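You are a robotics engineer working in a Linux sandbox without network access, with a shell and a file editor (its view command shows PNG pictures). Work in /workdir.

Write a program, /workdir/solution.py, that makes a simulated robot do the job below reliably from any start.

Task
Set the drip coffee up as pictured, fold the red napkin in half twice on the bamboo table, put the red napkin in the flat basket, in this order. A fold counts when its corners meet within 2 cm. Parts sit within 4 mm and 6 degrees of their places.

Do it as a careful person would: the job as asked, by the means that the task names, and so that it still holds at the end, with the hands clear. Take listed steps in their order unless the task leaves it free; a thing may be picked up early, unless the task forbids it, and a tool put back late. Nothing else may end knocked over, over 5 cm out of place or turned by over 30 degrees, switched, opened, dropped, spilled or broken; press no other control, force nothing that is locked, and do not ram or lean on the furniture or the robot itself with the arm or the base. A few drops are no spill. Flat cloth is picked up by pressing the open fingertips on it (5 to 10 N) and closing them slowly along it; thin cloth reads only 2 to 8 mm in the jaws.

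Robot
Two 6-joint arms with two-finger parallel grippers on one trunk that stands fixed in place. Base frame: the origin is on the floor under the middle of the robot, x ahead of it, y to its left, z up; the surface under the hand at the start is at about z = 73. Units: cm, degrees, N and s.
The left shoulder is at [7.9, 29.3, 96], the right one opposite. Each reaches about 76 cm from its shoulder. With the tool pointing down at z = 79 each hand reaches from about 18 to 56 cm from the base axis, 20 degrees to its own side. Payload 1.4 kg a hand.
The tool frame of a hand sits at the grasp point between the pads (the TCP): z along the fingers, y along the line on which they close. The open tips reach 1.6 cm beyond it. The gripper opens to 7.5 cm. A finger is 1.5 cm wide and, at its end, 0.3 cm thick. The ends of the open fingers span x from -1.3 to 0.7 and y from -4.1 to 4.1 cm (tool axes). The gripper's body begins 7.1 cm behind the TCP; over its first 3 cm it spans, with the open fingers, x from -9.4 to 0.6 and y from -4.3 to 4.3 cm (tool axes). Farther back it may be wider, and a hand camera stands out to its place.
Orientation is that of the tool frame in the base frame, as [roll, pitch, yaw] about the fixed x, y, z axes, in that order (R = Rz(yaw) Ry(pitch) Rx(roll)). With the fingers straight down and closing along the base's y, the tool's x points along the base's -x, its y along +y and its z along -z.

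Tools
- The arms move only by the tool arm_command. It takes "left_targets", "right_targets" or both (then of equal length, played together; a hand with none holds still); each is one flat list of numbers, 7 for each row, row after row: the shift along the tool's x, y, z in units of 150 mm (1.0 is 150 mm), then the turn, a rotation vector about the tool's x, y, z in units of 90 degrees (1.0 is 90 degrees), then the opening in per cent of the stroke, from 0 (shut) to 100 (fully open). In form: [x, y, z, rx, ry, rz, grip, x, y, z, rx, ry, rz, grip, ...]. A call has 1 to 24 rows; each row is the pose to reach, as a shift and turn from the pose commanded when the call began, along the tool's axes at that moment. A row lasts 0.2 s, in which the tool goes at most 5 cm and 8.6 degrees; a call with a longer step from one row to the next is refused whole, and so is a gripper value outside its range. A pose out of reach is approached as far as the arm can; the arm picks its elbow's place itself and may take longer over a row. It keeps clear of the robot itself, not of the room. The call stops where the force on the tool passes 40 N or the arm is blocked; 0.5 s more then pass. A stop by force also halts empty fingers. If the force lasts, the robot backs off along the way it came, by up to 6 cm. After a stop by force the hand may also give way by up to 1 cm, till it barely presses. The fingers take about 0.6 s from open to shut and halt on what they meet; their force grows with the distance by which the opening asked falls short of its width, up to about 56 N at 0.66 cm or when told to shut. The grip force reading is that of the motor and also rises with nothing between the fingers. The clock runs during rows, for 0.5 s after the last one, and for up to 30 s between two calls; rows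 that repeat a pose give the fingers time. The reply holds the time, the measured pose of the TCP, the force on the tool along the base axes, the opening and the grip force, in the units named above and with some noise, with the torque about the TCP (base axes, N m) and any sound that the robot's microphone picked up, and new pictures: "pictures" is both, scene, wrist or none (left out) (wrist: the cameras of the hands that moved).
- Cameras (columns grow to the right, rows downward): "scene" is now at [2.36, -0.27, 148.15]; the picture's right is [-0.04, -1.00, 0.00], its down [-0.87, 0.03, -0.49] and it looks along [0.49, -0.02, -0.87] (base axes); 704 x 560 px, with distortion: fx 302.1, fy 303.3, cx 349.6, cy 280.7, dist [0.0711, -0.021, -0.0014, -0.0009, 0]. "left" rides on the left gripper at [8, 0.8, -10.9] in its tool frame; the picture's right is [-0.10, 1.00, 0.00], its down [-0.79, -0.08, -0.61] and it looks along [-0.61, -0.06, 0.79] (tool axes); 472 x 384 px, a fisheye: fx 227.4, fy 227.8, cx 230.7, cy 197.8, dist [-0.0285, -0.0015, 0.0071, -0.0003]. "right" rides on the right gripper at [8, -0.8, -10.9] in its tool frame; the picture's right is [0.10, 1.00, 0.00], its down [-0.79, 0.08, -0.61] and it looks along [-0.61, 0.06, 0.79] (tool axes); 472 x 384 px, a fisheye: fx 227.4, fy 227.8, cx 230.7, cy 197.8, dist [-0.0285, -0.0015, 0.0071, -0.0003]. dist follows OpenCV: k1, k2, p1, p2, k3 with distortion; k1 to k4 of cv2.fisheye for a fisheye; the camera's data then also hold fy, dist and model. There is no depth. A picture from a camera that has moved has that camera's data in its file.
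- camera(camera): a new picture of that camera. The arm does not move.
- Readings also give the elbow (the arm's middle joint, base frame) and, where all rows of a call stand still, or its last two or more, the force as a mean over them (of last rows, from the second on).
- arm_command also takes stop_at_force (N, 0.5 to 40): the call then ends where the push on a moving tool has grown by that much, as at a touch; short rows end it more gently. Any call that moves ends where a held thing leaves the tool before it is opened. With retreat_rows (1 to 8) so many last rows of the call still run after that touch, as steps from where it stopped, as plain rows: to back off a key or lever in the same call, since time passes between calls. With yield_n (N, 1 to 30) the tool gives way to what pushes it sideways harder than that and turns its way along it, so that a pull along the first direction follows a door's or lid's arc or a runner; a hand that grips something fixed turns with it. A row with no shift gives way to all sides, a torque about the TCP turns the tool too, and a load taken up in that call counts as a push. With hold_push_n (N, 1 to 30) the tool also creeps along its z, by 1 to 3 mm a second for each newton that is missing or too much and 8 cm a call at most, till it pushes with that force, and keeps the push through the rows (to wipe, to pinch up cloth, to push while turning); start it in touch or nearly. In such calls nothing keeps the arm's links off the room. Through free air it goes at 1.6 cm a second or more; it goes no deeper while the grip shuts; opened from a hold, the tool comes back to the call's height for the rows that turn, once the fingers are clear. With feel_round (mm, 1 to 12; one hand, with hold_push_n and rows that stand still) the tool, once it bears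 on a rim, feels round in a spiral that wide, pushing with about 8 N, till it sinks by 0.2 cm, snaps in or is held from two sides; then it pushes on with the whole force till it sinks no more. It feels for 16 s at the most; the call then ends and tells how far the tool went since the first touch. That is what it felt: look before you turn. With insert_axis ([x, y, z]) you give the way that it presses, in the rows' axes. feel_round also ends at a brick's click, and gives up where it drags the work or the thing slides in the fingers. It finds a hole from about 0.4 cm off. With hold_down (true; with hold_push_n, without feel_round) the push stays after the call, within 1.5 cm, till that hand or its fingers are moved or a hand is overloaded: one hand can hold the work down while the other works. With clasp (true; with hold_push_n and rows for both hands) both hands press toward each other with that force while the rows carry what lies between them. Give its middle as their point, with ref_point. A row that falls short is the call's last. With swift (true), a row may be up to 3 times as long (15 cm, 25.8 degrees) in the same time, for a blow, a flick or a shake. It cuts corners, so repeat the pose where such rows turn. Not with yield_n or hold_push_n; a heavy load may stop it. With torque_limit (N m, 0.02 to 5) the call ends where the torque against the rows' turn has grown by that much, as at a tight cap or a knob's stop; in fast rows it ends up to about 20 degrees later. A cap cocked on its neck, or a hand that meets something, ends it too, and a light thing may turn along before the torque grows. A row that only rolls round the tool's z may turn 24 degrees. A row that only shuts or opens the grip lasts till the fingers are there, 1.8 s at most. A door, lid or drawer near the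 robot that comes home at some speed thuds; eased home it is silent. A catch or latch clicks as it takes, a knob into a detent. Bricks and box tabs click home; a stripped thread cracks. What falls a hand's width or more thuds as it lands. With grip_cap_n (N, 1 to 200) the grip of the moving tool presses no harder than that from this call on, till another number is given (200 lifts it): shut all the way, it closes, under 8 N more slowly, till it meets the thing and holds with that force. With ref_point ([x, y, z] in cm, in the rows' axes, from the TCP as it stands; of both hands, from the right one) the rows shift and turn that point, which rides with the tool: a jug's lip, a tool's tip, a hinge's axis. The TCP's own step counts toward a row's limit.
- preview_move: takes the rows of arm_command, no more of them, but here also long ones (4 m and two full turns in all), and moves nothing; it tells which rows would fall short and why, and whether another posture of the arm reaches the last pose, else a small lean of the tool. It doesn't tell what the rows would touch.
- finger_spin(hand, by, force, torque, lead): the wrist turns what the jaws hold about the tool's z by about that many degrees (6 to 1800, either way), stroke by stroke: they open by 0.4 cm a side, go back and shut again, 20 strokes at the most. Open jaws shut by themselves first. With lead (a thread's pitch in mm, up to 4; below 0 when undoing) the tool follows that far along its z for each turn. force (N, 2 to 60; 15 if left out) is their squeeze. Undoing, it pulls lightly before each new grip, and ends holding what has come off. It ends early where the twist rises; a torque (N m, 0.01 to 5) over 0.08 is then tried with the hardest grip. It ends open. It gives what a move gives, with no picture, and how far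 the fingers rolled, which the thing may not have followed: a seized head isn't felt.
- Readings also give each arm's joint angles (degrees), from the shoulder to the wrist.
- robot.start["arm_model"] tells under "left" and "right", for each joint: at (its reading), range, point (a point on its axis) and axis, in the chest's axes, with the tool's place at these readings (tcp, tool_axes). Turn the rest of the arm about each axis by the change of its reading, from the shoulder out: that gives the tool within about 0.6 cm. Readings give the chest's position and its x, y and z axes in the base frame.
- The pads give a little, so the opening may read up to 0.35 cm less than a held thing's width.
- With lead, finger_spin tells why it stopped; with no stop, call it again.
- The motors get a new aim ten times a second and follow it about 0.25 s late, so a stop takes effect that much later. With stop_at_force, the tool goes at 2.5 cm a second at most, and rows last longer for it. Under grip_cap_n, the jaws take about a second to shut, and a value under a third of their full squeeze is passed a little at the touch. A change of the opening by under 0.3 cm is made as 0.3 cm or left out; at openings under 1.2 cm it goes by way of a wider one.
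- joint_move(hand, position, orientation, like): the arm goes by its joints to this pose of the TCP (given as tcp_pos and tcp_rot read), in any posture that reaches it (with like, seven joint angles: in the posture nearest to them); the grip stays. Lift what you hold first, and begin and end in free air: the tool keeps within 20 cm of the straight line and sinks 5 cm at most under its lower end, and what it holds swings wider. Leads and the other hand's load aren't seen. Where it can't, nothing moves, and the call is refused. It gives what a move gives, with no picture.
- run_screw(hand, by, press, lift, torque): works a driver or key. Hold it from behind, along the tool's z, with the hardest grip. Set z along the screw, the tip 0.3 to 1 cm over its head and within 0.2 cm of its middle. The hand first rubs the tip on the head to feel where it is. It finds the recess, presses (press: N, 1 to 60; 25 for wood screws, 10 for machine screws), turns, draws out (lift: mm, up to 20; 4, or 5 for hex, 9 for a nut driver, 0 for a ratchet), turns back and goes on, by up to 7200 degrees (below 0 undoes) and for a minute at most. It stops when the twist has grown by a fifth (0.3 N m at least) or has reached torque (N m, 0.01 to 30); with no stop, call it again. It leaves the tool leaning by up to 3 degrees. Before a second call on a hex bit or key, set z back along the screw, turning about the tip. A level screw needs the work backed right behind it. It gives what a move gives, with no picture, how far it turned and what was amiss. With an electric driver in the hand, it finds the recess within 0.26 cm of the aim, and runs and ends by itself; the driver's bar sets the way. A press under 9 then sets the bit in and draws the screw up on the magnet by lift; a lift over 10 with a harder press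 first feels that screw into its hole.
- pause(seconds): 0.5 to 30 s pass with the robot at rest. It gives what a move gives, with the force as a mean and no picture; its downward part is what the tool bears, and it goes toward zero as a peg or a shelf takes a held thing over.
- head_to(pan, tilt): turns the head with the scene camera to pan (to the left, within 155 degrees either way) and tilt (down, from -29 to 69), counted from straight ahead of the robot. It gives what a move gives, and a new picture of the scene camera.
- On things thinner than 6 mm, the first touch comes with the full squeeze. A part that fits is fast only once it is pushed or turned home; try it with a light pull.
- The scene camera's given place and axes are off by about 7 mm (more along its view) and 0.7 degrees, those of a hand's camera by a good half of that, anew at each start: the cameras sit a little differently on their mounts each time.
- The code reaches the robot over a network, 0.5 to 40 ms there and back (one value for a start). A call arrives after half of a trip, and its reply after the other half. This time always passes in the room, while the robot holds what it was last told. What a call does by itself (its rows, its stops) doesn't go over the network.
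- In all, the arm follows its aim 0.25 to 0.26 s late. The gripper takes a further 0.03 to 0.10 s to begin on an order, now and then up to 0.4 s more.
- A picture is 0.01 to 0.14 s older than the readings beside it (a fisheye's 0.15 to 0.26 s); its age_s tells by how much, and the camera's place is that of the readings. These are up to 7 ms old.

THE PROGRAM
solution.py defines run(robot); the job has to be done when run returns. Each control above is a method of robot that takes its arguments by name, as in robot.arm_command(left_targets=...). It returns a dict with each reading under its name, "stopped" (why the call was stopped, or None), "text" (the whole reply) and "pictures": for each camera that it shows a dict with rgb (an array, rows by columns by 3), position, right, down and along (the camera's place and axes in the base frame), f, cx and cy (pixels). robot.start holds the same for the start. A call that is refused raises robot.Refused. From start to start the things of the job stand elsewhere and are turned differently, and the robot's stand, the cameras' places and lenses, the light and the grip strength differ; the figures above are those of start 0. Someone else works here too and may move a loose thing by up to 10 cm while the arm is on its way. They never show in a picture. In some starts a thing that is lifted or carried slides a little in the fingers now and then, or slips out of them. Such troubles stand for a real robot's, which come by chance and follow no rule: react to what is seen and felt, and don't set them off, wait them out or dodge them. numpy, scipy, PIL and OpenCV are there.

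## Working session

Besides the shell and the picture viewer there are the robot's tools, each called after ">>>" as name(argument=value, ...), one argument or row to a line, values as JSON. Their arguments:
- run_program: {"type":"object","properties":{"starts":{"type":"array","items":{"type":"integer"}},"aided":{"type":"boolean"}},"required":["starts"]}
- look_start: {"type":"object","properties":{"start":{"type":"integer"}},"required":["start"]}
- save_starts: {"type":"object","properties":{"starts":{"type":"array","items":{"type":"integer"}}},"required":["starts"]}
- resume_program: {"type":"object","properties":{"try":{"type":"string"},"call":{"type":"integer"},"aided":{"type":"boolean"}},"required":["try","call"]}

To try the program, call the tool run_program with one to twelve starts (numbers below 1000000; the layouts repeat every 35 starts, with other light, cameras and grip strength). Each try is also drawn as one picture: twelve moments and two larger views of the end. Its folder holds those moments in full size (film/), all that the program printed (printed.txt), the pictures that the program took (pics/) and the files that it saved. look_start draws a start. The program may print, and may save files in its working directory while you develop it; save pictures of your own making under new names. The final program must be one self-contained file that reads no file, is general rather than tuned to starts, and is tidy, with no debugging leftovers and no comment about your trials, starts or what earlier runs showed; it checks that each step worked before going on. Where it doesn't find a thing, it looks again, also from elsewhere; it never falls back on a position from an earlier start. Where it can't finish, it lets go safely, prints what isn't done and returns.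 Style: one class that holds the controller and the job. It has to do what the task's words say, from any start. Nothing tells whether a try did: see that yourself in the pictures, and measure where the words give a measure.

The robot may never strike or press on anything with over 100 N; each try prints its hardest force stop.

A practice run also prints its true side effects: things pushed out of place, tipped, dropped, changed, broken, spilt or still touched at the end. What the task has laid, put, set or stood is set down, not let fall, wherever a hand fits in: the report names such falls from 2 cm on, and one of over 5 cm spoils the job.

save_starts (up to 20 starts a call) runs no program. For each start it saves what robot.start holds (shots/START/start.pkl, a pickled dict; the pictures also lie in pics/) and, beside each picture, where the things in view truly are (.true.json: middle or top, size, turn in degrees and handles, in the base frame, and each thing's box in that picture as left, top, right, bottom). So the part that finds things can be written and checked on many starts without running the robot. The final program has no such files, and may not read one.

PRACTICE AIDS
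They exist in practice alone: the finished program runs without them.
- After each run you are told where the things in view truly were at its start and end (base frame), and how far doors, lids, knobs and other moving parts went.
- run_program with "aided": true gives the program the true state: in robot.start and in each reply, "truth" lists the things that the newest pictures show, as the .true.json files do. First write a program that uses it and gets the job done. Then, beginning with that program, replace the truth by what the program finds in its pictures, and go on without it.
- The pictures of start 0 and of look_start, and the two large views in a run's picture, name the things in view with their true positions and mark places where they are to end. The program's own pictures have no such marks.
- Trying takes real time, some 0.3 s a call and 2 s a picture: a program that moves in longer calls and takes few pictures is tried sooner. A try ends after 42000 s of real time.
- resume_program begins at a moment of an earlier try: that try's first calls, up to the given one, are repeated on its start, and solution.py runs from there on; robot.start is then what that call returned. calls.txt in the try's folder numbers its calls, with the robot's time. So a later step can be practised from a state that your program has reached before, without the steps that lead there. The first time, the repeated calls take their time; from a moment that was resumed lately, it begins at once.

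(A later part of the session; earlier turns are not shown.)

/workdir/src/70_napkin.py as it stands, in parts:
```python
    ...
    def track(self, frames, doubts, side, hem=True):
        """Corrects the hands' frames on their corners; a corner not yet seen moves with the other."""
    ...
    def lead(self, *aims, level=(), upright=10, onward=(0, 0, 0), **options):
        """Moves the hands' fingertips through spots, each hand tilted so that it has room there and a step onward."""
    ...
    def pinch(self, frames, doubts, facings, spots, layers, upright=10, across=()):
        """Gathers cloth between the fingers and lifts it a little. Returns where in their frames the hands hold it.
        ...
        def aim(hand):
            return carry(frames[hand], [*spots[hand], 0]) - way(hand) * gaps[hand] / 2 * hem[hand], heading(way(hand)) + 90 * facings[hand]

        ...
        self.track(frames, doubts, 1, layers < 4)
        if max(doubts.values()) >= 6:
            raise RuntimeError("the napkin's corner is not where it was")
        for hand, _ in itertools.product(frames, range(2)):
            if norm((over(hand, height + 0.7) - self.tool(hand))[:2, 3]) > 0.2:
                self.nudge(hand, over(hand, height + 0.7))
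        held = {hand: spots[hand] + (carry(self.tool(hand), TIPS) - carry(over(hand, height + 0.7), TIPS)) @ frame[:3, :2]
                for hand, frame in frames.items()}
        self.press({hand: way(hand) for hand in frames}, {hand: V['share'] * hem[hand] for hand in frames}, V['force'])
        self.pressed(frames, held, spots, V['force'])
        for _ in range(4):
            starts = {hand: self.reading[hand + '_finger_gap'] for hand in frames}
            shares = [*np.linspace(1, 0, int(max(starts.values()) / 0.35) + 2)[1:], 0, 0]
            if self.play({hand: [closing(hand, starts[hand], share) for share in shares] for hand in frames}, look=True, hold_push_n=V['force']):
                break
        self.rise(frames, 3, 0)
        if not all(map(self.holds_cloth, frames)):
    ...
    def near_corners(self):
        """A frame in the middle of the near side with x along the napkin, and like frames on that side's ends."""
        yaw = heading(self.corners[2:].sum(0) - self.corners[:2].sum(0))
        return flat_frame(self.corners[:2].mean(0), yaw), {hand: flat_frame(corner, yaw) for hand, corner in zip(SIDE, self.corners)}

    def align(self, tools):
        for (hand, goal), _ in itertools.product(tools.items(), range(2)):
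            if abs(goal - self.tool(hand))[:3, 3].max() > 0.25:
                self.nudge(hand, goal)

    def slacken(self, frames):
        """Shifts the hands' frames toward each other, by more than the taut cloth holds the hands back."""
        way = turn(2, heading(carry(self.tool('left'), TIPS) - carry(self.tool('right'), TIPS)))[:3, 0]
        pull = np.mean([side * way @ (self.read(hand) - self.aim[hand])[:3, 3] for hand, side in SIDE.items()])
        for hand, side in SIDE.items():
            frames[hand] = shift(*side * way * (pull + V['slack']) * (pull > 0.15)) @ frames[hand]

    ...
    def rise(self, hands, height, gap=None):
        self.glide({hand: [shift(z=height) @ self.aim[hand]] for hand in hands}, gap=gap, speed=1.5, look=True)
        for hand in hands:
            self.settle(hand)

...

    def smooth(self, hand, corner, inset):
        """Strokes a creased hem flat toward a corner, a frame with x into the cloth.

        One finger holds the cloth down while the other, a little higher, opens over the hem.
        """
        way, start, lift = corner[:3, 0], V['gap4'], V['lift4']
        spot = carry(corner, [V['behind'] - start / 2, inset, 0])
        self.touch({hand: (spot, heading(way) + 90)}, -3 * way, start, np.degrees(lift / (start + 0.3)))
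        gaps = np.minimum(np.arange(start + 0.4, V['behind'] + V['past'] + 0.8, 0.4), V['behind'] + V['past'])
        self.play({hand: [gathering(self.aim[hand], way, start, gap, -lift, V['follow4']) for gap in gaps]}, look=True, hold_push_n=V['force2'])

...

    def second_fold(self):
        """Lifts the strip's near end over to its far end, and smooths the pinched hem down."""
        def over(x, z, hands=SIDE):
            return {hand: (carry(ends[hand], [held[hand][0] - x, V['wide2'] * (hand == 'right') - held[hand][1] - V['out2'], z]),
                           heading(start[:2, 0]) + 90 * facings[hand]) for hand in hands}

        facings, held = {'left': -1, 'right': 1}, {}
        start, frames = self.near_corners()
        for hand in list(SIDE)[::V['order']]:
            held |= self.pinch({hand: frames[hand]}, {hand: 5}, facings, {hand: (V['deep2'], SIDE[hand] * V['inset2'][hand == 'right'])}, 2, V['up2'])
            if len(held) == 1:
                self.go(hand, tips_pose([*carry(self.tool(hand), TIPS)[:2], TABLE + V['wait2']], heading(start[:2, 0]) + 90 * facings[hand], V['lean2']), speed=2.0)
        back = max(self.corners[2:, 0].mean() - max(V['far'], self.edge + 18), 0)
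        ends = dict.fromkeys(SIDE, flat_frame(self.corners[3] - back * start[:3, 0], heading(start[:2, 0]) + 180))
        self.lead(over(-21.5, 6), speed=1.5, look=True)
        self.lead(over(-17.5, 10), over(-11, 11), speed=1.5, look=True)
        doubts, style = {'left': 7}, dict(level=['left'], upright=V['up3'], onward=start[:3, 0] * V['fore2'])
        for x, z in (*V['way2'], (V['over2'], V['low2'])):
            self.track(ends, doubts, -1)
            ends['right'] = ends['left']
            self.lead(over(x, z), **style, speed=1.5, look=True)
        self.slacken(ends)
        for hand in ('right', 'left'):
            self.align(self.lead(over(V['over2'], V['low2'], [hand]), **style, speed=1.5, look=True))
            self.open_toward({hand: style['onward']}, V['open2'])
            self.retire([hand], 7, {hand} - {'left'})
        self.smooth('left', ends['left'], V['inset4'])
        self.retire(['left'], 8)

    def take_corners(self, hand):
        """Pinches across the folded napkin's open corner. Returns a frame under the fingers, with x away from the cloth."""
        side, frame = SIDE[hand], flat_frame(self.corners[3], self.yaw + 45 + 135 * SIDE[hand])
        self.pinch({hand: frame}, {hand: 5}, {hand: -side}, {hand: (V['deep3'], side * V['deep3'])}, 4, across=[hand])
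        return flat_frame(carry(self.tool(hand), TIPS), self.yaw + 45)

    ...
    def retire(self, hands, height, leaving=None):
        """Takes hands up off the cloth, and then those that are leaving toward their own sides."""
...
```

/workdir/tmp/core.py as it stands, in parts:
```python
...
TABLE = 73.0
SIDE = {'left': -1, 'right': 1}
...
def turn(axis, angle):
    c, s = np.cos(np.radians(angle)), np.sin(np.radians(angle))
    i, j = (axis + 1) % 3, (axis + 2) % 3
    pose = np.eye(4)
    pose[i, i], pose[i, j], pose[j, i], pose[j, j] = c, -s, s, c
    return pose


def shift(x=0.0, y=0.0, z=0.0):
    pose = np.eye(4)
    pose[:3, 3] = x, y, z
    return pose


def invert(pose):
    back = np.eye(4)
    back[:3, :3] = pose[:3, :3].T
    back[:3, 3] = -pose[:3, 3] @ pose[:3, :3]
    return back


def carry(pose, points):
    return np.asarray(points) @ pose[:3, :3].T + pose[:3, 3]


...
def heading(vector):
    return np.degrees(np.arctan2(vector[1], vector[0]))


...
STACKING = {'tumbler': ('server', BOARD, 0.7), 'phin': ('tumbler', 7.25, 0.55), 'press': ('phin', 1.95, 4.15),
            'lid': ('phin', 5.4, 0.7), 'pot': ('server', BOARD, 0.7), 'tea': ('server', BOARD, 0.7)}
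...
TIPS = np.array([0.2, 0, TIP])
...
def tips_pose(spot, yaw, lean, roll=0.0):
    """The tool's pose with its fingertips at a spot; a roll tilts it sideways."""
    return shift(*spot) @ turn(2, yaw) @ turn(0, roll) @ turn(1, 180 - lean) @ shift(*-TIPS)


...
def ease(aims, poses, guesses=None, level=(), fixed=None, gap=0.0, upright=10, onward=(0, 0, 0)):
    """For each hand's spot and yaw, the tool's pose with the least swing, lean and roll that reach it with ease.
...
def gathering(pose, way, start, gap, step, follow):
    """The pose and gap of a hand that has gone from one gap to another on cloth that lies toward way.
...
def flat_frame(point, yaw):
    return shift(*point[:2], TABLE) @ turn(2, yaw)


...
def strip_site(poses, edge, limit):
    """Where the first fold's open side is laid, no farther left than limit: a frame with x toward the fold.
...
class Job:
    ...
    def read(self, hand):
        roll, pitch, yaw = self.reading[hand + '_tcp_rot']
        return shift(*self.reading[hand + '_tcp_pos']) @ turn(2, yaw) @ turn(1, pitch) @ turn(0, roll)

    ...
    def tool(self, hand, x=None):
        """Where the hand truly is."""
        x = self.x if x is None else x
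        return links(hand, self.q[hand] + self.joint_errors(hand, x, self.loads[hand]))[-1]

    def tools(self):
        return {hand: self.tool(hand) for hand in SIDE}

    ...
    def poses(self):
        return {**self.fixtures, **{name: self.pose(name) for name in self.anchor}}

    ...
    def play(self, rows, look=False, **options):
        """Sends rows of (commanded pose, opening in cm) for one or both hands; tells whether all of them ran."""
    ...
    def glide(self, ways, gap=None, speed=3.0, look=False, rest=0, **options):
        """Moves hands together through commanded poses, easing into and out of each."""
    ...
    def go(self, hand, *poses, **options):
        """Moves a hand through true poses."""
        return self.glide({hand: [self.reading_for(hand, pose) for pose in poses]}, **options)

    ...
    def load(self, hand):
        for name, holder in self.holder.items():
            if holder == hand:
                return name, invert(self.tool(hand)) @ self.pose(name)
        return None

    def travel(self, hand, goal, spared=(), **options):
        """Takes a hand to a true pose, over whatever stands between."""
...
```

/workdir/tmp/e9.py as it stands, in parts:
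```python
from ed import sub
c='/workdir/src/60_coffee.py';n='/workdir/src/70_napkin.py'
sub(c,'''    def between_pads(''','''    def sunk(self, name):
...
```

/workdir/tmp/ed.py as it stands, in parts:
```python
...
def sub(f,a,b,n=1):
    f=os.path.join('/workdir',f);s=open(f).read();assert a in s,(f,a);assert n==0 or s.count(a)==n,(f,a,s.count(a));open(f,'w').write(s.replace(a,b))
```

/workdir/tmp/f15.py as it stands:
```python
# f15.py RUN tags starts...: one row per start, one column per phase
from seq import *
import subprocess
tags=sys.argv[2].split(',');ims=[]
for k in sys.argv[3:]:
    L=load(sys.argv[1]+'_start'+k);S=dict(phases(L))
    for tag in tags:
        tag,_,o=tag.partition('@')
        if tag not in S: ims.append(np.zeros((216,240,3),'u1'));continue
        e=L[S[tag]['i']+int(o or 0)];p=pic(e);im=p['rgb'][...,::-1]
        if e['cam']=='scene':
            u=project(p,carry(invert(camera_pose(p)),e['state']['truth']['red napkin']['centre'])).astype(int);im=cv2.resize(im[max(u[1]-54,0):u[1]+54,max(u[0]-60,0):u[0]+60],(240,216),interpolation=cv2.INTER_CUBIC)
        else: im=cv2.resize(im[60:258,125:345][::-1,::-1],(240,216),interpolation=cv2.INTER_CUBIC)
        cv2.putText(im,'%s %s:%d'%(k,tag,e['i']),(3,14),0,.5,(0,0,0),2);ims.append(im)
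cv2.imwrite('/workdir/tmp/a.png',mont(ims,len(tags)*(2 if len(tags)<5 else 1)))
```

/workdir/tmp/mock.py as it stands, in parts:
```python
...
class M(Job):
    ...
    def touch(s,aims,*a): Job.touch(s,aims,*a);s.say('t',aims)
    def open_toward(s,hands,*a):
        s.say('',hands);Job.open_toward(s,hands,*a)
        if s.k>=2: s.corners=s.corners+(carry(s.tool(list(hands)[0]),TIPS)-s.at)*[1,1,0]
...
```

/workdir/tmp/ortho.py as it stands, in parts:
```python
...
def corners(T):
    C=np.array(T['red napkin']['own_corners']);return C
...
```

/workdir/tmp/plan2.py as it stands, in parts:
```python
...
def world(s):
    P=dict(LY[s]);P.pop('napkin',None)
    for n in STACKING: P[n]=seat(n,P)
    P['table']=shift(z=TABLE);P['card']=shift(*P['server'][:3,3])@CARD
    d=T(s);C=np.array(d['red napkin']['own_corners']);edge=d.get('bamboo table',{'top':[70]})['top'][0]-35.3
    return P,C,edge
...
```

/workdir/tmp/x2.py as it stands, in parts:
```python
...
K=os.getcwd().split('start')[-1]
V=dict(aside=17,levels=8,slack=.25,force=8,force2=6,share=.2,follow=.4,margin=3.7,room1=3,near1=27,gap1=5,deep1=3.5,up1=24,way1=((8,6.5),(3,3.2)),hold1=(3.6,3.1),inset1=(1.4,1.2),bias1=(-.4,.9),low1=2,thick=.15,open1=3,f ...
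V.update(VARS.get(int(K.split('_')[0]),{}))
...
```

```bash
cd /workdir/tmp; head -qn1 ../runs/042_start{852,861,869,874}/out.txt; python3 f15.py 042 pinl@-4,pinl@-3,pinl@-2,pinl@-1,pinl 852 861 869 874
```

```text
{'cone': 1.7, 'hold1': (3.6, 2.5), 'bias1': (-0.4, 1.5), 'hang': 1}
{'cone': 1.7, 'hold1': (3.6, 2.5), 'bias1': (-0.4, 1.5)}
{'hang': 1}
{'cone': 1.7, 'hold1': (3.6, 2.5), 'bias1': (-0.4, 1.5), 'hang': 1}
```

View /workdir/tmp/a.png

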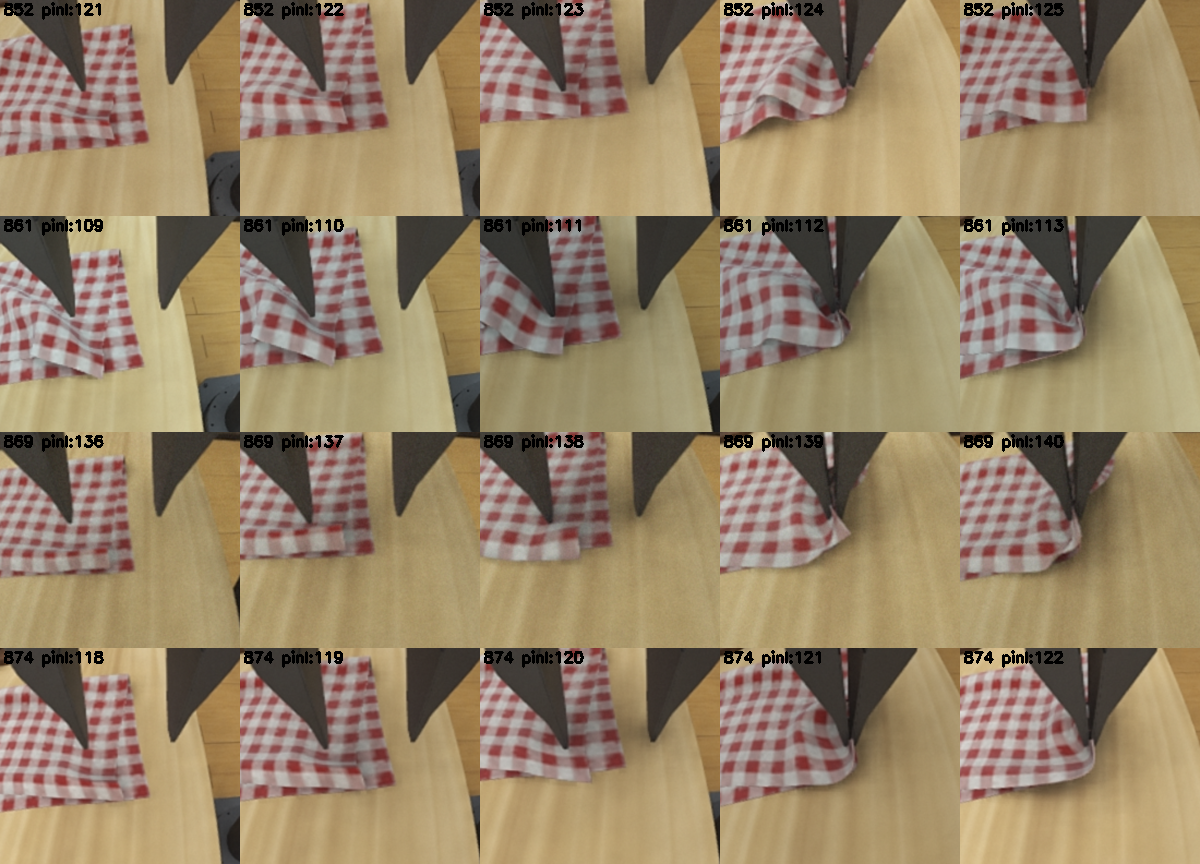

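```bash
cd /workdir/tmp; cat geo.py; python3 geo.py | cut -c1-200; cat mock.py; sed -n '/^def tips_pose/,/^$/p;/^def tool_pose/,/^$/p' core.py; grep -n "^TIPS\|^PAD\|^STROKE" core.py
```

```text
from mock import *
for k in range(35):
    P,C,edge=world(k);S=strip_site(P,edge,C[:,1].max());B=carry(S,[7,15,0])[0]-max(47,edge+18)
    m=carry(S,[7.5,7.5-B,0]);sv=P['server'];o=carry(sv,[[x,y,0] for x in(-8.5,8.5) for y in(-6.8,6.8)]);b=P['basket']
    print(k,'edge %.0f'%edge,'packet',m[:2],'h%.0f'%heading(S[:2,1]),'srv x+%.0f y %.0f..%.0f'%(o[:,0].min()-edge,o[:,1].min(),o[:,1].max()),'tumb',P['tumbler'][:2,3],'bask x+%.0f'%(b[0,3]-edge),b[:2,3],'%.0f'%((heading(b[:2,0])+45)%90-45))
0 edge 25 packet [40. 16.] h10 srv x+23 y -14..3 tumb [55. -2.] bask x+19 [ 44. -31.] -1
1 edge 30 packet [41.  6.] h10 srv x+24 y -30..-11 tumb [ 61. -16.] bask x+18 [ 48. -43.] -1
2 edge 30 packet [41. 15.] h10 srv x+24 y -14..4 tumb [61. -1.] bask x+16 [ 45. -33.] -9
3 edge 30 packet [41.  6.] h10 srv x+24 y -23..-4 tumb [ 61. -10.] bask x+24 [ 54. -38.] -2
4 edge 30 packet [41. 14.] h10 srv x+30 y -14..4 tumb [67. -1.] bask x+16 [ 46. -33.] 5
5 edge 35 packet [46.  4.] h10 srv x+27 y -25..-5 tumb [ 70. -11.] bask x+19 [ 54. -43.] 0
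6 edge 25 packet [40.  2.] h10 srv x+24 y -32..-14 tumb [ 56. -19.] bask x+18 [ 43. -47.] 5
7 edge 20 packet [40.  2.] h10 srv x+23 y -35..-14 tumb [ 51. -21.] bask x+16 [ 36. -48.] -1
8 edge 20 packet [40.  5.] h10 srv x+23 y -25..-6 tumb [ 50. -12.] bask x+18 [ 38. -38.] -3
9 edge 35 packet [46.  4.] h10 srv x+23 y -32..-16 tumb [ 64. -20.] bask x+19 [ 54. -48.] -4
10 edge 30 packet [41. 14.] h10 srv x+27 y -16..4 tumb [66. -2.] bask x+16 [ 46. -33.] -2
11 edge 25 packet [40. 14.] h10 srv x+23 y -17..2 tumb [55. -4.] bask x+17 [ 42. -33.] 2
12 edge 30 packet [41.  6.] h10 srv x+24 y -27..-9 tumb [ 61. -14.] bask x+16 [ 46. -42.] 0
13 edge 30 packet [41. 16.] h10 srv x+21 y -13..4 tumb [58. -1.] bask x+20 [ 50. -29.] 0
14 edge 30 packet [41.  6.] h10 srv x+23 y -22..-6 tumb [ 60. -10.] bask x+21 [ 51. -38.] -3
15 edge 30 packet [41. 16.] h10 srv x+24 y -13..5 tumb [61. -1.] bask x+25 [ 55. -33.] 2
16 edge 35 packet [46.  4.] h10 srv x+23 y -34..-16 tumb [ 66. -21.] bask x+20 [ 54. -48.] 7
17 edge 35 packet [46.  4.] h10 srv x+24 y -30..-13 tumb [ 66. -18.] bask x+16 [ 51. -43.] 4
18 edge 35 packet [46. 10.] h10 srv x+24 y -20..0 tumb [66. -6.] bask x+17 [ 52. -33.] 2
19 edge 25 packet [40.  6.] h10 srv x+31 y -23..-5 tumb [ 62. -10.] bask x+16 [ 41. -37.] 0
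20 edge 25 packet [40. 12.] h10 srv x+23 y -18..-0 tumb [54. -5.] bask x+13 [ 38. -33.] -1
21 edge 30 packet [41.  6.] h10 srv x+23 y -24..-6 tumb [ 60. -11.] bask x+18 [ 48. -42.] 5
22 edge 35 packet [46. 12.] h10 srv x+22 y -17..1 tumb [65. -5.] bask x+19 [ 54. -33.] -2
23 edge 30 packet [41.  6.] h10 srv x+26 y -31..-16 tumb [ 61. -24.] bask x+21 [ 51. -47.] 3
24 edge 35 packet [46.  4.] h10 srv x+23 y -29..-9 tumb [ 65. -16.] bask x+23 [ 58. -43.] 3
25 edge 35 packet [46. 10.] h10 srv x+23 y -20..-2 tumb [65. -7.] bask x+18 [ 52. -38.] 7
26 edge 25 packet [40.  3.] h10 srv x+23 y -27..-10 tumb [ 55. -15.] bask x+19 [ 44. -43.] 2
27 edge 35 packet [46.  4.] h10 srv x+25 y -30..-13 tumb [ 66. -25.] bask x+21 [ 55. -42.] 2
28 edge 30 packet [41. 18.] h10 srv x+24 y -12..7 tumb [61. -6.] bask x+30 [ 60. -28.] 8
29 edge 20 packet [40.  4.] h10 srv x+24 y -26..-9 tumb [ 50. -14.] bask x+20 [ 39. -43.] 1
30 edge 35 packet [46.  5.] h10 srv x+24 y -24..-6 tumb [ 66. -12.] bask x+18 [ 53. -37.] -2
31 edge 35 packet [46.  4.] h10 srv x+26 y -25..-7 tumb [ 68. -12.] bask x+18 [ 52. -42.] -2
32 edge 30 packet [41.  7.] h10 srv x+26 y -22..-4 tumb [64. -9.] bask x+16 [ 46. -37.] 0
33 edge 25 packet [40.  2.] h10 srv x+29 y -30..-13 tumb [ 61. -18.] bask x+17 [ 41. -43.] 5
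34 edge 30 packet [41.  7.] h10 srv x+24 y -22..-5 tumb [ 60. -10.] bask x+17 [ 46. -38.] -4
# kinematic dry run of the napkin steps on layouts: worst joint leeway, hand-hand room, clearance
import sys,traceback
from plan2 import *
import core,re
src=open('/workdir/tmp/x2.py').read();V=eval(re.search(r'^V=(.*)$',src,re.M)[1]);core.V=V
def rpy(T):
    R=T[:3,:3];return [np.degrees(np.arctan2(R[2,1],R[2,2])),np.degrees(-np.arcsin(R[2,0])),np.degrees(np.arctan2(R[1,0],R[0,0]))]
class Fake:
    Refused=KeyError
    def __init__(s,P):
        s.P=P;s.T={h:tool_pose([22,-41*SIDE[h],100],-20*SIDE[h]) for h in SIDE};s.g={h:7.5 for h in SIDE};s.t=0;s.w={};s.start=s.rep();s.n=0
    def rep(s):
        r={'stopped':None,'text':'','clock':s.t,'pictures':{h:dict(position=[0,0,0],right=[1,0,0],down=[0,1,0],along=[0,0,1]) for h in (*SIDE,'scene')}}
        for h in SIDE: r.update({h+'_tcp_pos':s.T[h][:3,3],h+'_tcp_rot':rpy(s.T[h]),h+'_finger_gap':max(s.g[h],.2),h+'_joint angles':[0]*7,h+'_force':[0,0,0],h+'_moment':[0,0,0]})
        return r
    def arm_command(s,left_targets=None,right_targets=None,**o):
        R={h:np.reshape(t,(-1,7)) for h,t in (('left',left_targets),('right',right_targets)) if t};T0=dict(s.T);s.n+=1
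        w='>'.join(f.name for f in traceback.extract_stack() if f.name in Job.__dict__ and f.name not in('play','glide','go'))
        for i in range(len(next(iter(R.values())))):
            s.t+=.2
            for h,r in R.items():
                T=T0[h]@twist(r[i,:6]*np.repeat([15,90],3));d=untwist(invert(s.T[h])@T)
                if 'hold_push_n' not in o: assert norm(d[:3])<5 and norm(d[3:])<8.6,(w,d)
                if 'hold_push_n' in o: T=T@shift(z=max(carry(T,TIPS)[2]-73.1,0)/-T[2,2])
                s.T[h]=T;s.g[h]=r[i,6]*.075
                if V.get('vv') and h=='right' and 'second_fold>re' in w: print(w,carry(T,TIPS),np.array(rpy(T)),'%.1f %.1f'%(clearance([T],s.g[h],s.P,('table','basket')),room_between(s.T)),min(s.P,key=lambda n:clearance([T],s.g[h],{n:s.P[n]})))
                m=s.w.setdefault(w.split('>')[0],{})
                for k,v in ((h[0]+'lee',leeway(h,T)),(h[0]+'clr',clearance([T],s.g[h],s.P,('table','basket'))),('room',room_between(s.T))):
                    if v<m.get(k,(99,))[0]: m[k]=(v,w.split('>',1)[-1])
        return s.rep()
    def joint_move(s,**k): return s.rep()
    def head_to(s,**k): return s.rep()
class M(Job):
    def P(s,*a): pass
    def observe(s,*a): return set(FOUND)
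    def spot_corner(s,h,f,*a): return np.zeros(3)
    spot_edges=spot_corner
    def lever(s,*a): return 0
    def find_napkin(s):
        s.survey();s.k=getattr(s,'k',-1)+1
        if s.k in(1,2):
            F=s.last[0];B=carry(F,[7,15,0])[0]-max(V['far'],s.edge+18)
            C=carry(F,[[0,15,0],[0,-15,0],[15,-15,0],[15,15,0]] if s.k==1 else [[0,15-B,0],[0,-B,0],[15,-B,0],[15,15-B,0]])
            s.corners=cloth_corners(C,s.yaw)[0]
        s.cloth=s.corners
        return np.array([15,15])
    def swivel(s,a,b):
        Job.swivel(s,a,b);s.corners=carry(b@invert(a),s.corners);s.yaw=heading(b[:2,0]);s.note_+=' sw%s'%b[:2,3]
    def share_in_basket(s): s.find_napkin();s.q_=getattr(s,'q_',-1)+1;return s.q_
    def draw_back(s): Job.draw_back(s);s.last=strip_site(s.poses(),s.edge,s.corners[:,1].max()),0
    def fit_open_napkin(s): s.put('napkin',flat_frame(s.corners.mean(0),0),[0]*6)
    def say(s,t,hands): s.note_=getattr(s,'note_','')+' '+t+str([s.tilts[h].round() for h in hands]).replace(' ','').replace('.','')
    def pressed(s,f,*a): s.say('p',f);s.at=carry(s.tool(list(f)[0]),TIPS)
    def touch(s,aims,*a): Job.touch(s,aims,*a);s.say('t',aims)
    def open_toward(s,hands,*a):
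        s.say('',hands);Job.open_toward(s,hands,*a)
        if s.k>=2: s.corners=s.corners+(carry(s.tool(list(hands)[0]),TIPS)-s.at)*[1,1,0]
def dry(k,steps=('first_fold','second_fold','stow'),v=False):
    P,C,edge=world(k);f=Fake(P);j=M(f);j.x[:]=0;j.missed=set();j.corners=C;j.edge=edge
    for n in FOUND: j.put(n,P[n],[0]*6)
    j.fixtures['card']=P['card'];out=''
    for st in steps:
        try: j.find_napkin();getattr(j,st)()
        except Exception: traceback.print_exc();break
        st=st;out+=' | '+st[:5]+' '+' '.join('%s %.1f %s'%(k,*x) for k,x in f.w.get(st,{}).items() if x[0]<(2 if 'lee' in k else .3))
        if v and st[0]=='f': out+=' at %s th%.0f'%(j.last[0][:2,3],heading(j.last[0][:2,1]))
    print(k,'t%.0f n%d'%(f.t,f.n),out,j.note_.replace('array','').replace('(','').replace(')',''),flush=True)
if __name__=='__main__':
    for a in sys.argv[1:]:
        if '=' in a: exec('V[%r]=%s'%tuple(a.split('=',1)))
        elif a.endswith('.py'): exec(open(a).read())
        else: dry(int(a),v=True)
def tool_pose(point, yaw, lean=0.0):
    """Fingers down, then leaning so that they point toward the heading yaw."""
    return shift(*point) @ turn(2, yaw) @ turn(1, 180 - lean)

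def tips_pose(spot, yaw, lean, roll=0.0):
    """The tool's pose with its fingertips at a spot; a roll tilts it sideways."""
    return shift(*spot) @ turn(2, yaw) @ turn(0, roll) @ turn(1, 180 - lean) @ shift(*-TIPS)

19:STROKE = 7.5
571:PAD = np.array([-0.35, 0, 0.9])
572:TIPS = np.array([0.2, 0, TIP])
```

```bash
cd /workdir/tmp; cat > geo2.py <<'E'
from mock import *
import pickle
LY=pickle.load(open('layouts.pkl','rb'))
R=[]
for k in range(35):
    P,C,edge=world(k);S=strip_site(P,edge,C[:,1].max());B=carry(S,[7,15,0])[0]-max(47,edge+18)
    m=carry(S,[7.5,7.5-B,0]);L=LY[k];L=L[0] if isinstance(L,tuple) else L
    R.append((round(min(m[1]-7.5-L[n][1,3]+(0 if n in('tumbler','phin') else 3) for n in STACKING),1),k,int(round(edge))))
print(sorted(R)[::-1])
E
python3 geo2.py
```

```text
[(np.float64(13.8), 23, 30), (np.float64(11.8), 16, 35), (np.float64(10.4), 9, 35), (np.float64(9.9), 7, 20), (np.float64(8.8), 21, 30), (np.float64(8.6), 1, 30), (np.float64(8.5), 12, 30), (np.float64(8.2), 5, 35), (np.float64(8.1), 6, 25), (np.float64(7.3), 0, 25), (np.float64(7.2), 17, 35), (np.float64(6.9), 2, 30), (np.float64(6.6), 24, 35), (np.float64(6.5), 25, 35), (np.float64(6.3), 27, 35), (np.float64(6.3), 15, 30), (np.float64(6.0), 31, 35), (np.float64(5.7), 4, 30), (np.float64(5.6), 29, 20), (np.float64(5.6), 28, 30), (np.float64(5.3), 22, 35), (np.float64(5.0), 26, 25), (np.float64(5.0), 14, 30), (np.float64(5.0), 10, 30), (np.float64(4.5), 3, 30), (np.float64(4.3), 11, 25), (np.float64(4.0), 20, 25), (np.float64(3.9), 34, 30), (np.float64(3.2), 33, 25), (np.float64(3.0), 18, 35), (np.float64(2.8), 19, 25), (np.float64(2.0), 32, 30), (np.float64(2.0), 30, 35), (np.float64(2.0), 8, 20), (np.float64(1.3), 13, 30)]
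```

```bash
cd /workdir; cp -r src tmp/src_v17; cat > tmp/e44.py <<'E'
from ed import sub
f='/workdir/src/70_napkin.py'
sub(f,"""    def smooth(self, hand, corner, inset):""","""    def smooth(self, hand, corner, inset, facing):""")
sub(f,"""self.touch({hand: (spot, heading(way) + 90)}, -3 * way, start, np.degrees(lift / (start + 0.3)))""","""self.touch({hand: (spot, heading(way) + 90 * facing)}, -3 * way, start, facing * np.degrees(lift / (start + 0.3)))""")
sub(f,"{hand: V['share'] * hem[hand] for hand in frames}","{hand: V['share'][layers > 1] * hem[hand] for hand in frames}")
s=open(f).read()
a=s.index("    def second_fold(self):");b=s.index("    def take_corners")
s=s[:a]+'''    def flatten(self, frames):
        """Strokes along the crease that the first fold's pinch has left at the strip's near corner."""
        doubts = {'left': 5}
        for z in (9, 5):
            spot = carry(frames['left'], [3, -1.5, z])
            self.travel('left', ease({'left': (spot, heading(frames['left'][:2, 0]) - 90)}, self.poses(), None, SIDE, self.tools())[0]['left'], gap=5, look=True)
            self.track(frames, doubts, 1)
        self.smooth('left', frames['left'], -V['inset4'], -1)
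        self.rise(['left'], 7)

    def pat(self, hand, spot, yaw):
        self.touch({hand: (spot, yaw)}, np.zeros(3))
        self.rise([hand], 7)

    def second_fold(self):
        """Lifts the strip's near end over to its far end."""
        def over(x, z, hands=SIDE):
            return {hand: (carry(ends[hand], [V['land'] - x, V['wide2'] * (hand == 'right') - held[hand][1] - V['out2'], z]),
                           heading(start[:2, 0]) + 90 * facings[hand]) for hand in hands}

        facings, held = {'left': -1, 'right': 1}, {}
        start, frames = self.near_corners()
        self.flatten(frames)
        for hand in SIDE:
            held |= self.pinch({hand: frames[hand]}, {hand: 5}, facings, {hand: (V['deep2'], SIDE[hand] * V['inset2'][hand == 'right'])}, 2, V['up2'][hand == 'right'])
            if len(held) == 1:
                self.go(hand, tips_pose([*carry(self.tool(hand), TIPS)[:2], TABLE + V['wait2']], heading(start[:2, 0]) + 90 * facings[hand], V['lean2']), speed=2.0)
        back = max(self.corners[2:, 0].mean() - max(V['far'], self.edge + 18), 0)
        ends = dict.fromkeys(SIDE, flat_frame(self.corners[3] - back * start[:3, 0], heading(start[:2, 0]) + 180))
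        self.lead(over(V['land'] - 24.8, 6), speed=1.5, look=True)
        self.lead(over(V['land'] - 20.8, 10), over(V['land'] - 14.3, 11), speed=1.5, look=True)
        way = start[:3, 0]
        doubts, style = {'left': 7}, dict(level=['left'], upright=V['up3'], onward=way * V['fore2'])
        for x, z in (*V['way2'], (0, V['low2'])):
            self.track(ends, doubts, -1)
            ends['right'] = ends['left']
            self.lead(over(x, z), **style, speed=1.5, look=True)
        self.slacken(ends)
        self.align(self.lead(over(0, V['low2'], ['right']), **style, speed=1.5, look=True))
        self.open_toward({'right': way * V['fore2']}, V['open2'])
        self.retire(['right'], 7)
        self.align(self.lead(over(0, V['low4'], ['left']), **style, speed=1.5, look=True))
        spot, yaw = over(0, 0)['left']
        if V['mode'] == 1:
            self.open_toward({'left': np.zeros(3)}, 3)
            self.open_back(way)
        elif V['mode'] == 2:
            self.open_toward({'left': way * 1.5}, 6.4)
            self.comb(way)
        else:
            self.open_toward({'left': way * 1.5 + [0, 0, 0.5]}, 1.0)
        self.rise(['left'], 7)
        self.pat('left', spot + way * V['pat2'], yaw)
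        self.retire(['left'], 3)

    def open_back(self, way):
        self.glide({'left': [shift(*-2.3 * way) @ self.aim['left']]}, speed=0.5, look=True)
        self.glide({'left': [shift(*0.8 * way) @ self.aim['left']]}, gap=5, speed=0.5)

    def comb(self, way, hand='left', lift=0.75):
        tips = shift(*carry(self.aim[hand], TIPS) - way * 3.2) @ turn(2, heading(way))
        self.play({hand: [(tips @ turn(1, np.degrees(lift / 6.7)) @ invert(tips) @ self.aim[hand], 6.4)] * 8}, look=True, hold_push_n=4)
        self.play({hand: [gathering(self.aim[hand], way, 6.4, gap, -0.55, 0.5) for gap in np.linspace(6, 1.6, 12)]}, look=True, hold_push_n=4)

'''+s[b:]
open(f,'w').write(s)
f='/workdir/tmp/x2.py'
sub(f,"share=.2,","share=(.2,-.1),")
sub(f,"up2=13,","up2=(6,13),")
sub(f,"deep2=3.3,inset2=(2.4,1.2)","deep2=3.5,inset2=(.8,1.2)")
sub(f,"over2=-.4,","land=0,low4=.9,mode=3,pat2=1,")
sub(f,"hold1=(3.6,3.1)","hold1=(3.4,3.1)")
sub(f,"bias1=(-.4,.9)","bias1=(-.4,.3)")
sub(f,"inset4=1.0","inset4=1.6")
sub(f,"fore2=3.2","fore2=1.5")
E
cd tmp; python3 e44.py; cat > vars.py <<'E'

G1=dict(mode=1,land=-1.3,fore2=-1,pat2=-1);G2=dict(mode=2,land=3,fore2=3.2,pat2=1.8);G3=dict(mode=3);S=dict(inset1=(1.4,.6))
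VARS={933:G1,917:G1|S,922:G1,910:G1|S,926:G2,931:G2|S,915:G2|S,912:G2,919:G3|S,911:G3,916:G3|S,927:G3}
E
cd ..; ./build.sh dbg vars x2; cd tmp; sed -i "s/^    def spot_corner(s,h,f,\*a): return np.zeros(3)/&/" mock.py; python3 - <<'E'
import re
s=open('mock.py').read().replace("steps=('first_fold','second_fold','stow')","steps=None").replace("    for st in steps:","    for st in steps or ('first_fold','second_fold','stow')[:2+V['stow']]:")
open('mock.py','w').write(s)
E
python3 mock.py 16 11 mode=1 land=-1.3 fore2=-1 pat2=-1 23 7 16 mode=2 land=3 fore2=3.2 pat2=1.8 16 2 2>&1 | cut -c1-330
```

```text
16 t123 n65  | first  at [53. 13.] th10 | secon   p[[0,21,0],[0,21,0]] [[-19,38,0],[8,31,0]] t[[0,4,0]] p[[0,6,0]] p[[0,13,0]] [[-2,33,-8]] [[-0,22,0]] t[[-1,6,0]]
11 t127 n65  | first rlee 0.7 open_toward>open_toward at [43. 22.] th10 | secon   p[[-0,19,0],[-1,18,0]] [[-1,28,0],[4,15,0]] t[[0,4,0]] p[[0,6,0]] p[[0,13,0]] [[-20,41,-5]] [[-0,22,0]] t[[0,4,0]]
23 t127 n68  | first llee 0.2 pinch>travel at [48. 15.] th10 | secon   p[[-3,20,0],[0,27,0]] [[-8,27,0],[5,21,0]] t[[0,4,0]] p[[0,6,0]] p[[0,13,0]] [[0,33,-0]] [[-0,22,0]] t[[0,4,0]]
7 t142 n73  | first  at [41. 10.] th10 | secon   t[[2,7,0],[-2,7,0]] p[[-0,11,0],[-0,11,0]] [[-0,15,0],[4,2,0]] t[[0,4,0]] p[[0,6,0]] p[[0,13,0]] [[-4,21,-12]] [[-0,22,0]] t[[0,4,0]]
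16 t126 n67  | first  at [53. 13.] th10 | secon   p[[0,21,0],[0,21,0]] [[-19,38,0],[8,31,0]] t[[0,4,0]] p[[0,6,0]] p[[0,13,0]] [[-2,34,-5]] [[0,22,0]] t[[0,4,0]]
16 t128 n67  | first  at [53. 13.] th10 | secon llee -6.1 comb  p[[0,21,0],[0,21,0]] [[-19,38,0],[8,31,0]] t[[0,4,0]] p[[0,6,0]] p[[0,13,0]] [[-0,33,-6]] [[-0,22,0]] t[[0,4,0]]
2 t143 n74  | first  at [48. 24.] th10 | secon   t[[0,4,0],[1,23,0]] p[[0,24,0],[0,24,0]] [[-9,31,-0],[17,25,0]] t[[0,4,0]] p[[0,6,0]] p[[0,13,0]] [[-2,34,-8]] [[-0,22,0]] t[[0,4,0]]
```

```bash
cd /workdir/tmp; python3 - <<'E'
from ed import sub
f='/workdir/src/70_napkin.py'
sub(f,"way * 1.5}, 6.4)","way * 2.0}, 7.4)")
sub(f,"- way * 3.2) @","- way * 3.7) @")
sub(f,"np.degrees(lift / 6.7)) @ invert(tips) @ self.aim[hand], 6.4)]","np.degrees(lift / 7.7)) @ invert(tips) @ self.aim[hand], 7.4)]")
sub(f,"way, 6.4, gap, -0.55, 0.5) for gap in np.linspace(6, 1.6, 12)","way, 7.4, gap, -0.5, 0.5) for gap in np.linspace(7, 2.4, 12)")
E
cat > vars.py <<'E'

G1=dict(mode=1,land=-1.3,fore2=-1,pat2=-1);G2=dict(mode=2,land=3,fore2=3.2,pat2=1.8);G3=dict(mode=3);S=dict(inset1=(1.4,.6))
VARS={933:G1,917:G1|S,922:G1,910:G1|S,911:G2,931:G2|S,916:G2|S,912:G2,919:G3|S,926:G3,915:G3|S,927:G3}
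E
cd ..; ./build.sh dbg vars x2; cd tmp; python3 mock.py mode=2 land=3 fore2=3.2 pat2=1.8 1 21 6 2 2>&1 | cut -c1-230
```

```text
1 t129 n67  | first llee -0.1 pinch>travel at [48. 15.] th10 | secon   p[[0,21,0],[-5,25,0]] [[-8,27,0],[5,21,0]] t[[0,4,0]] p[[0,6,0]] p[[0,13,0]] [[0,33,-0]] [[-0,22,0]] t[[0,4,0]]
21 t129 n67  | first  at [48. 15.] th10 | secon   p[[-0,20,0],[-0,20,0]] [[-8,27,0],[5,21,0]] t[[0,4,0]] p[[0,6,0]] p[[0,13,0]] [[-2,33,-2]] [[0,22,0]] t[[0,4,0]]
6 t129 n67  | first  at [43. 10.] th10 | secon   p[[0,14,0],[0,14,0]] [[-14,20,0],[4,7,0]] t[[0,4,0]] p[[0,6,0]] p[[0,13,0]] [[-8,35,-6]] [[-0,22,0]] t[[0,4,0]]
2 t144 n74  | first  at [48. 24.] th10 | secon   t[[0,4,0],[1,23,0]] p[[0,24,0],[0,24,0]] [[-9,31,-0],[17,25,0]] t[[0,4,0]] p[[0,6,0]] p[[0,13,0]] [[-2,34,-8]] [[-0,22,0]] t[[0,4,0]]
```

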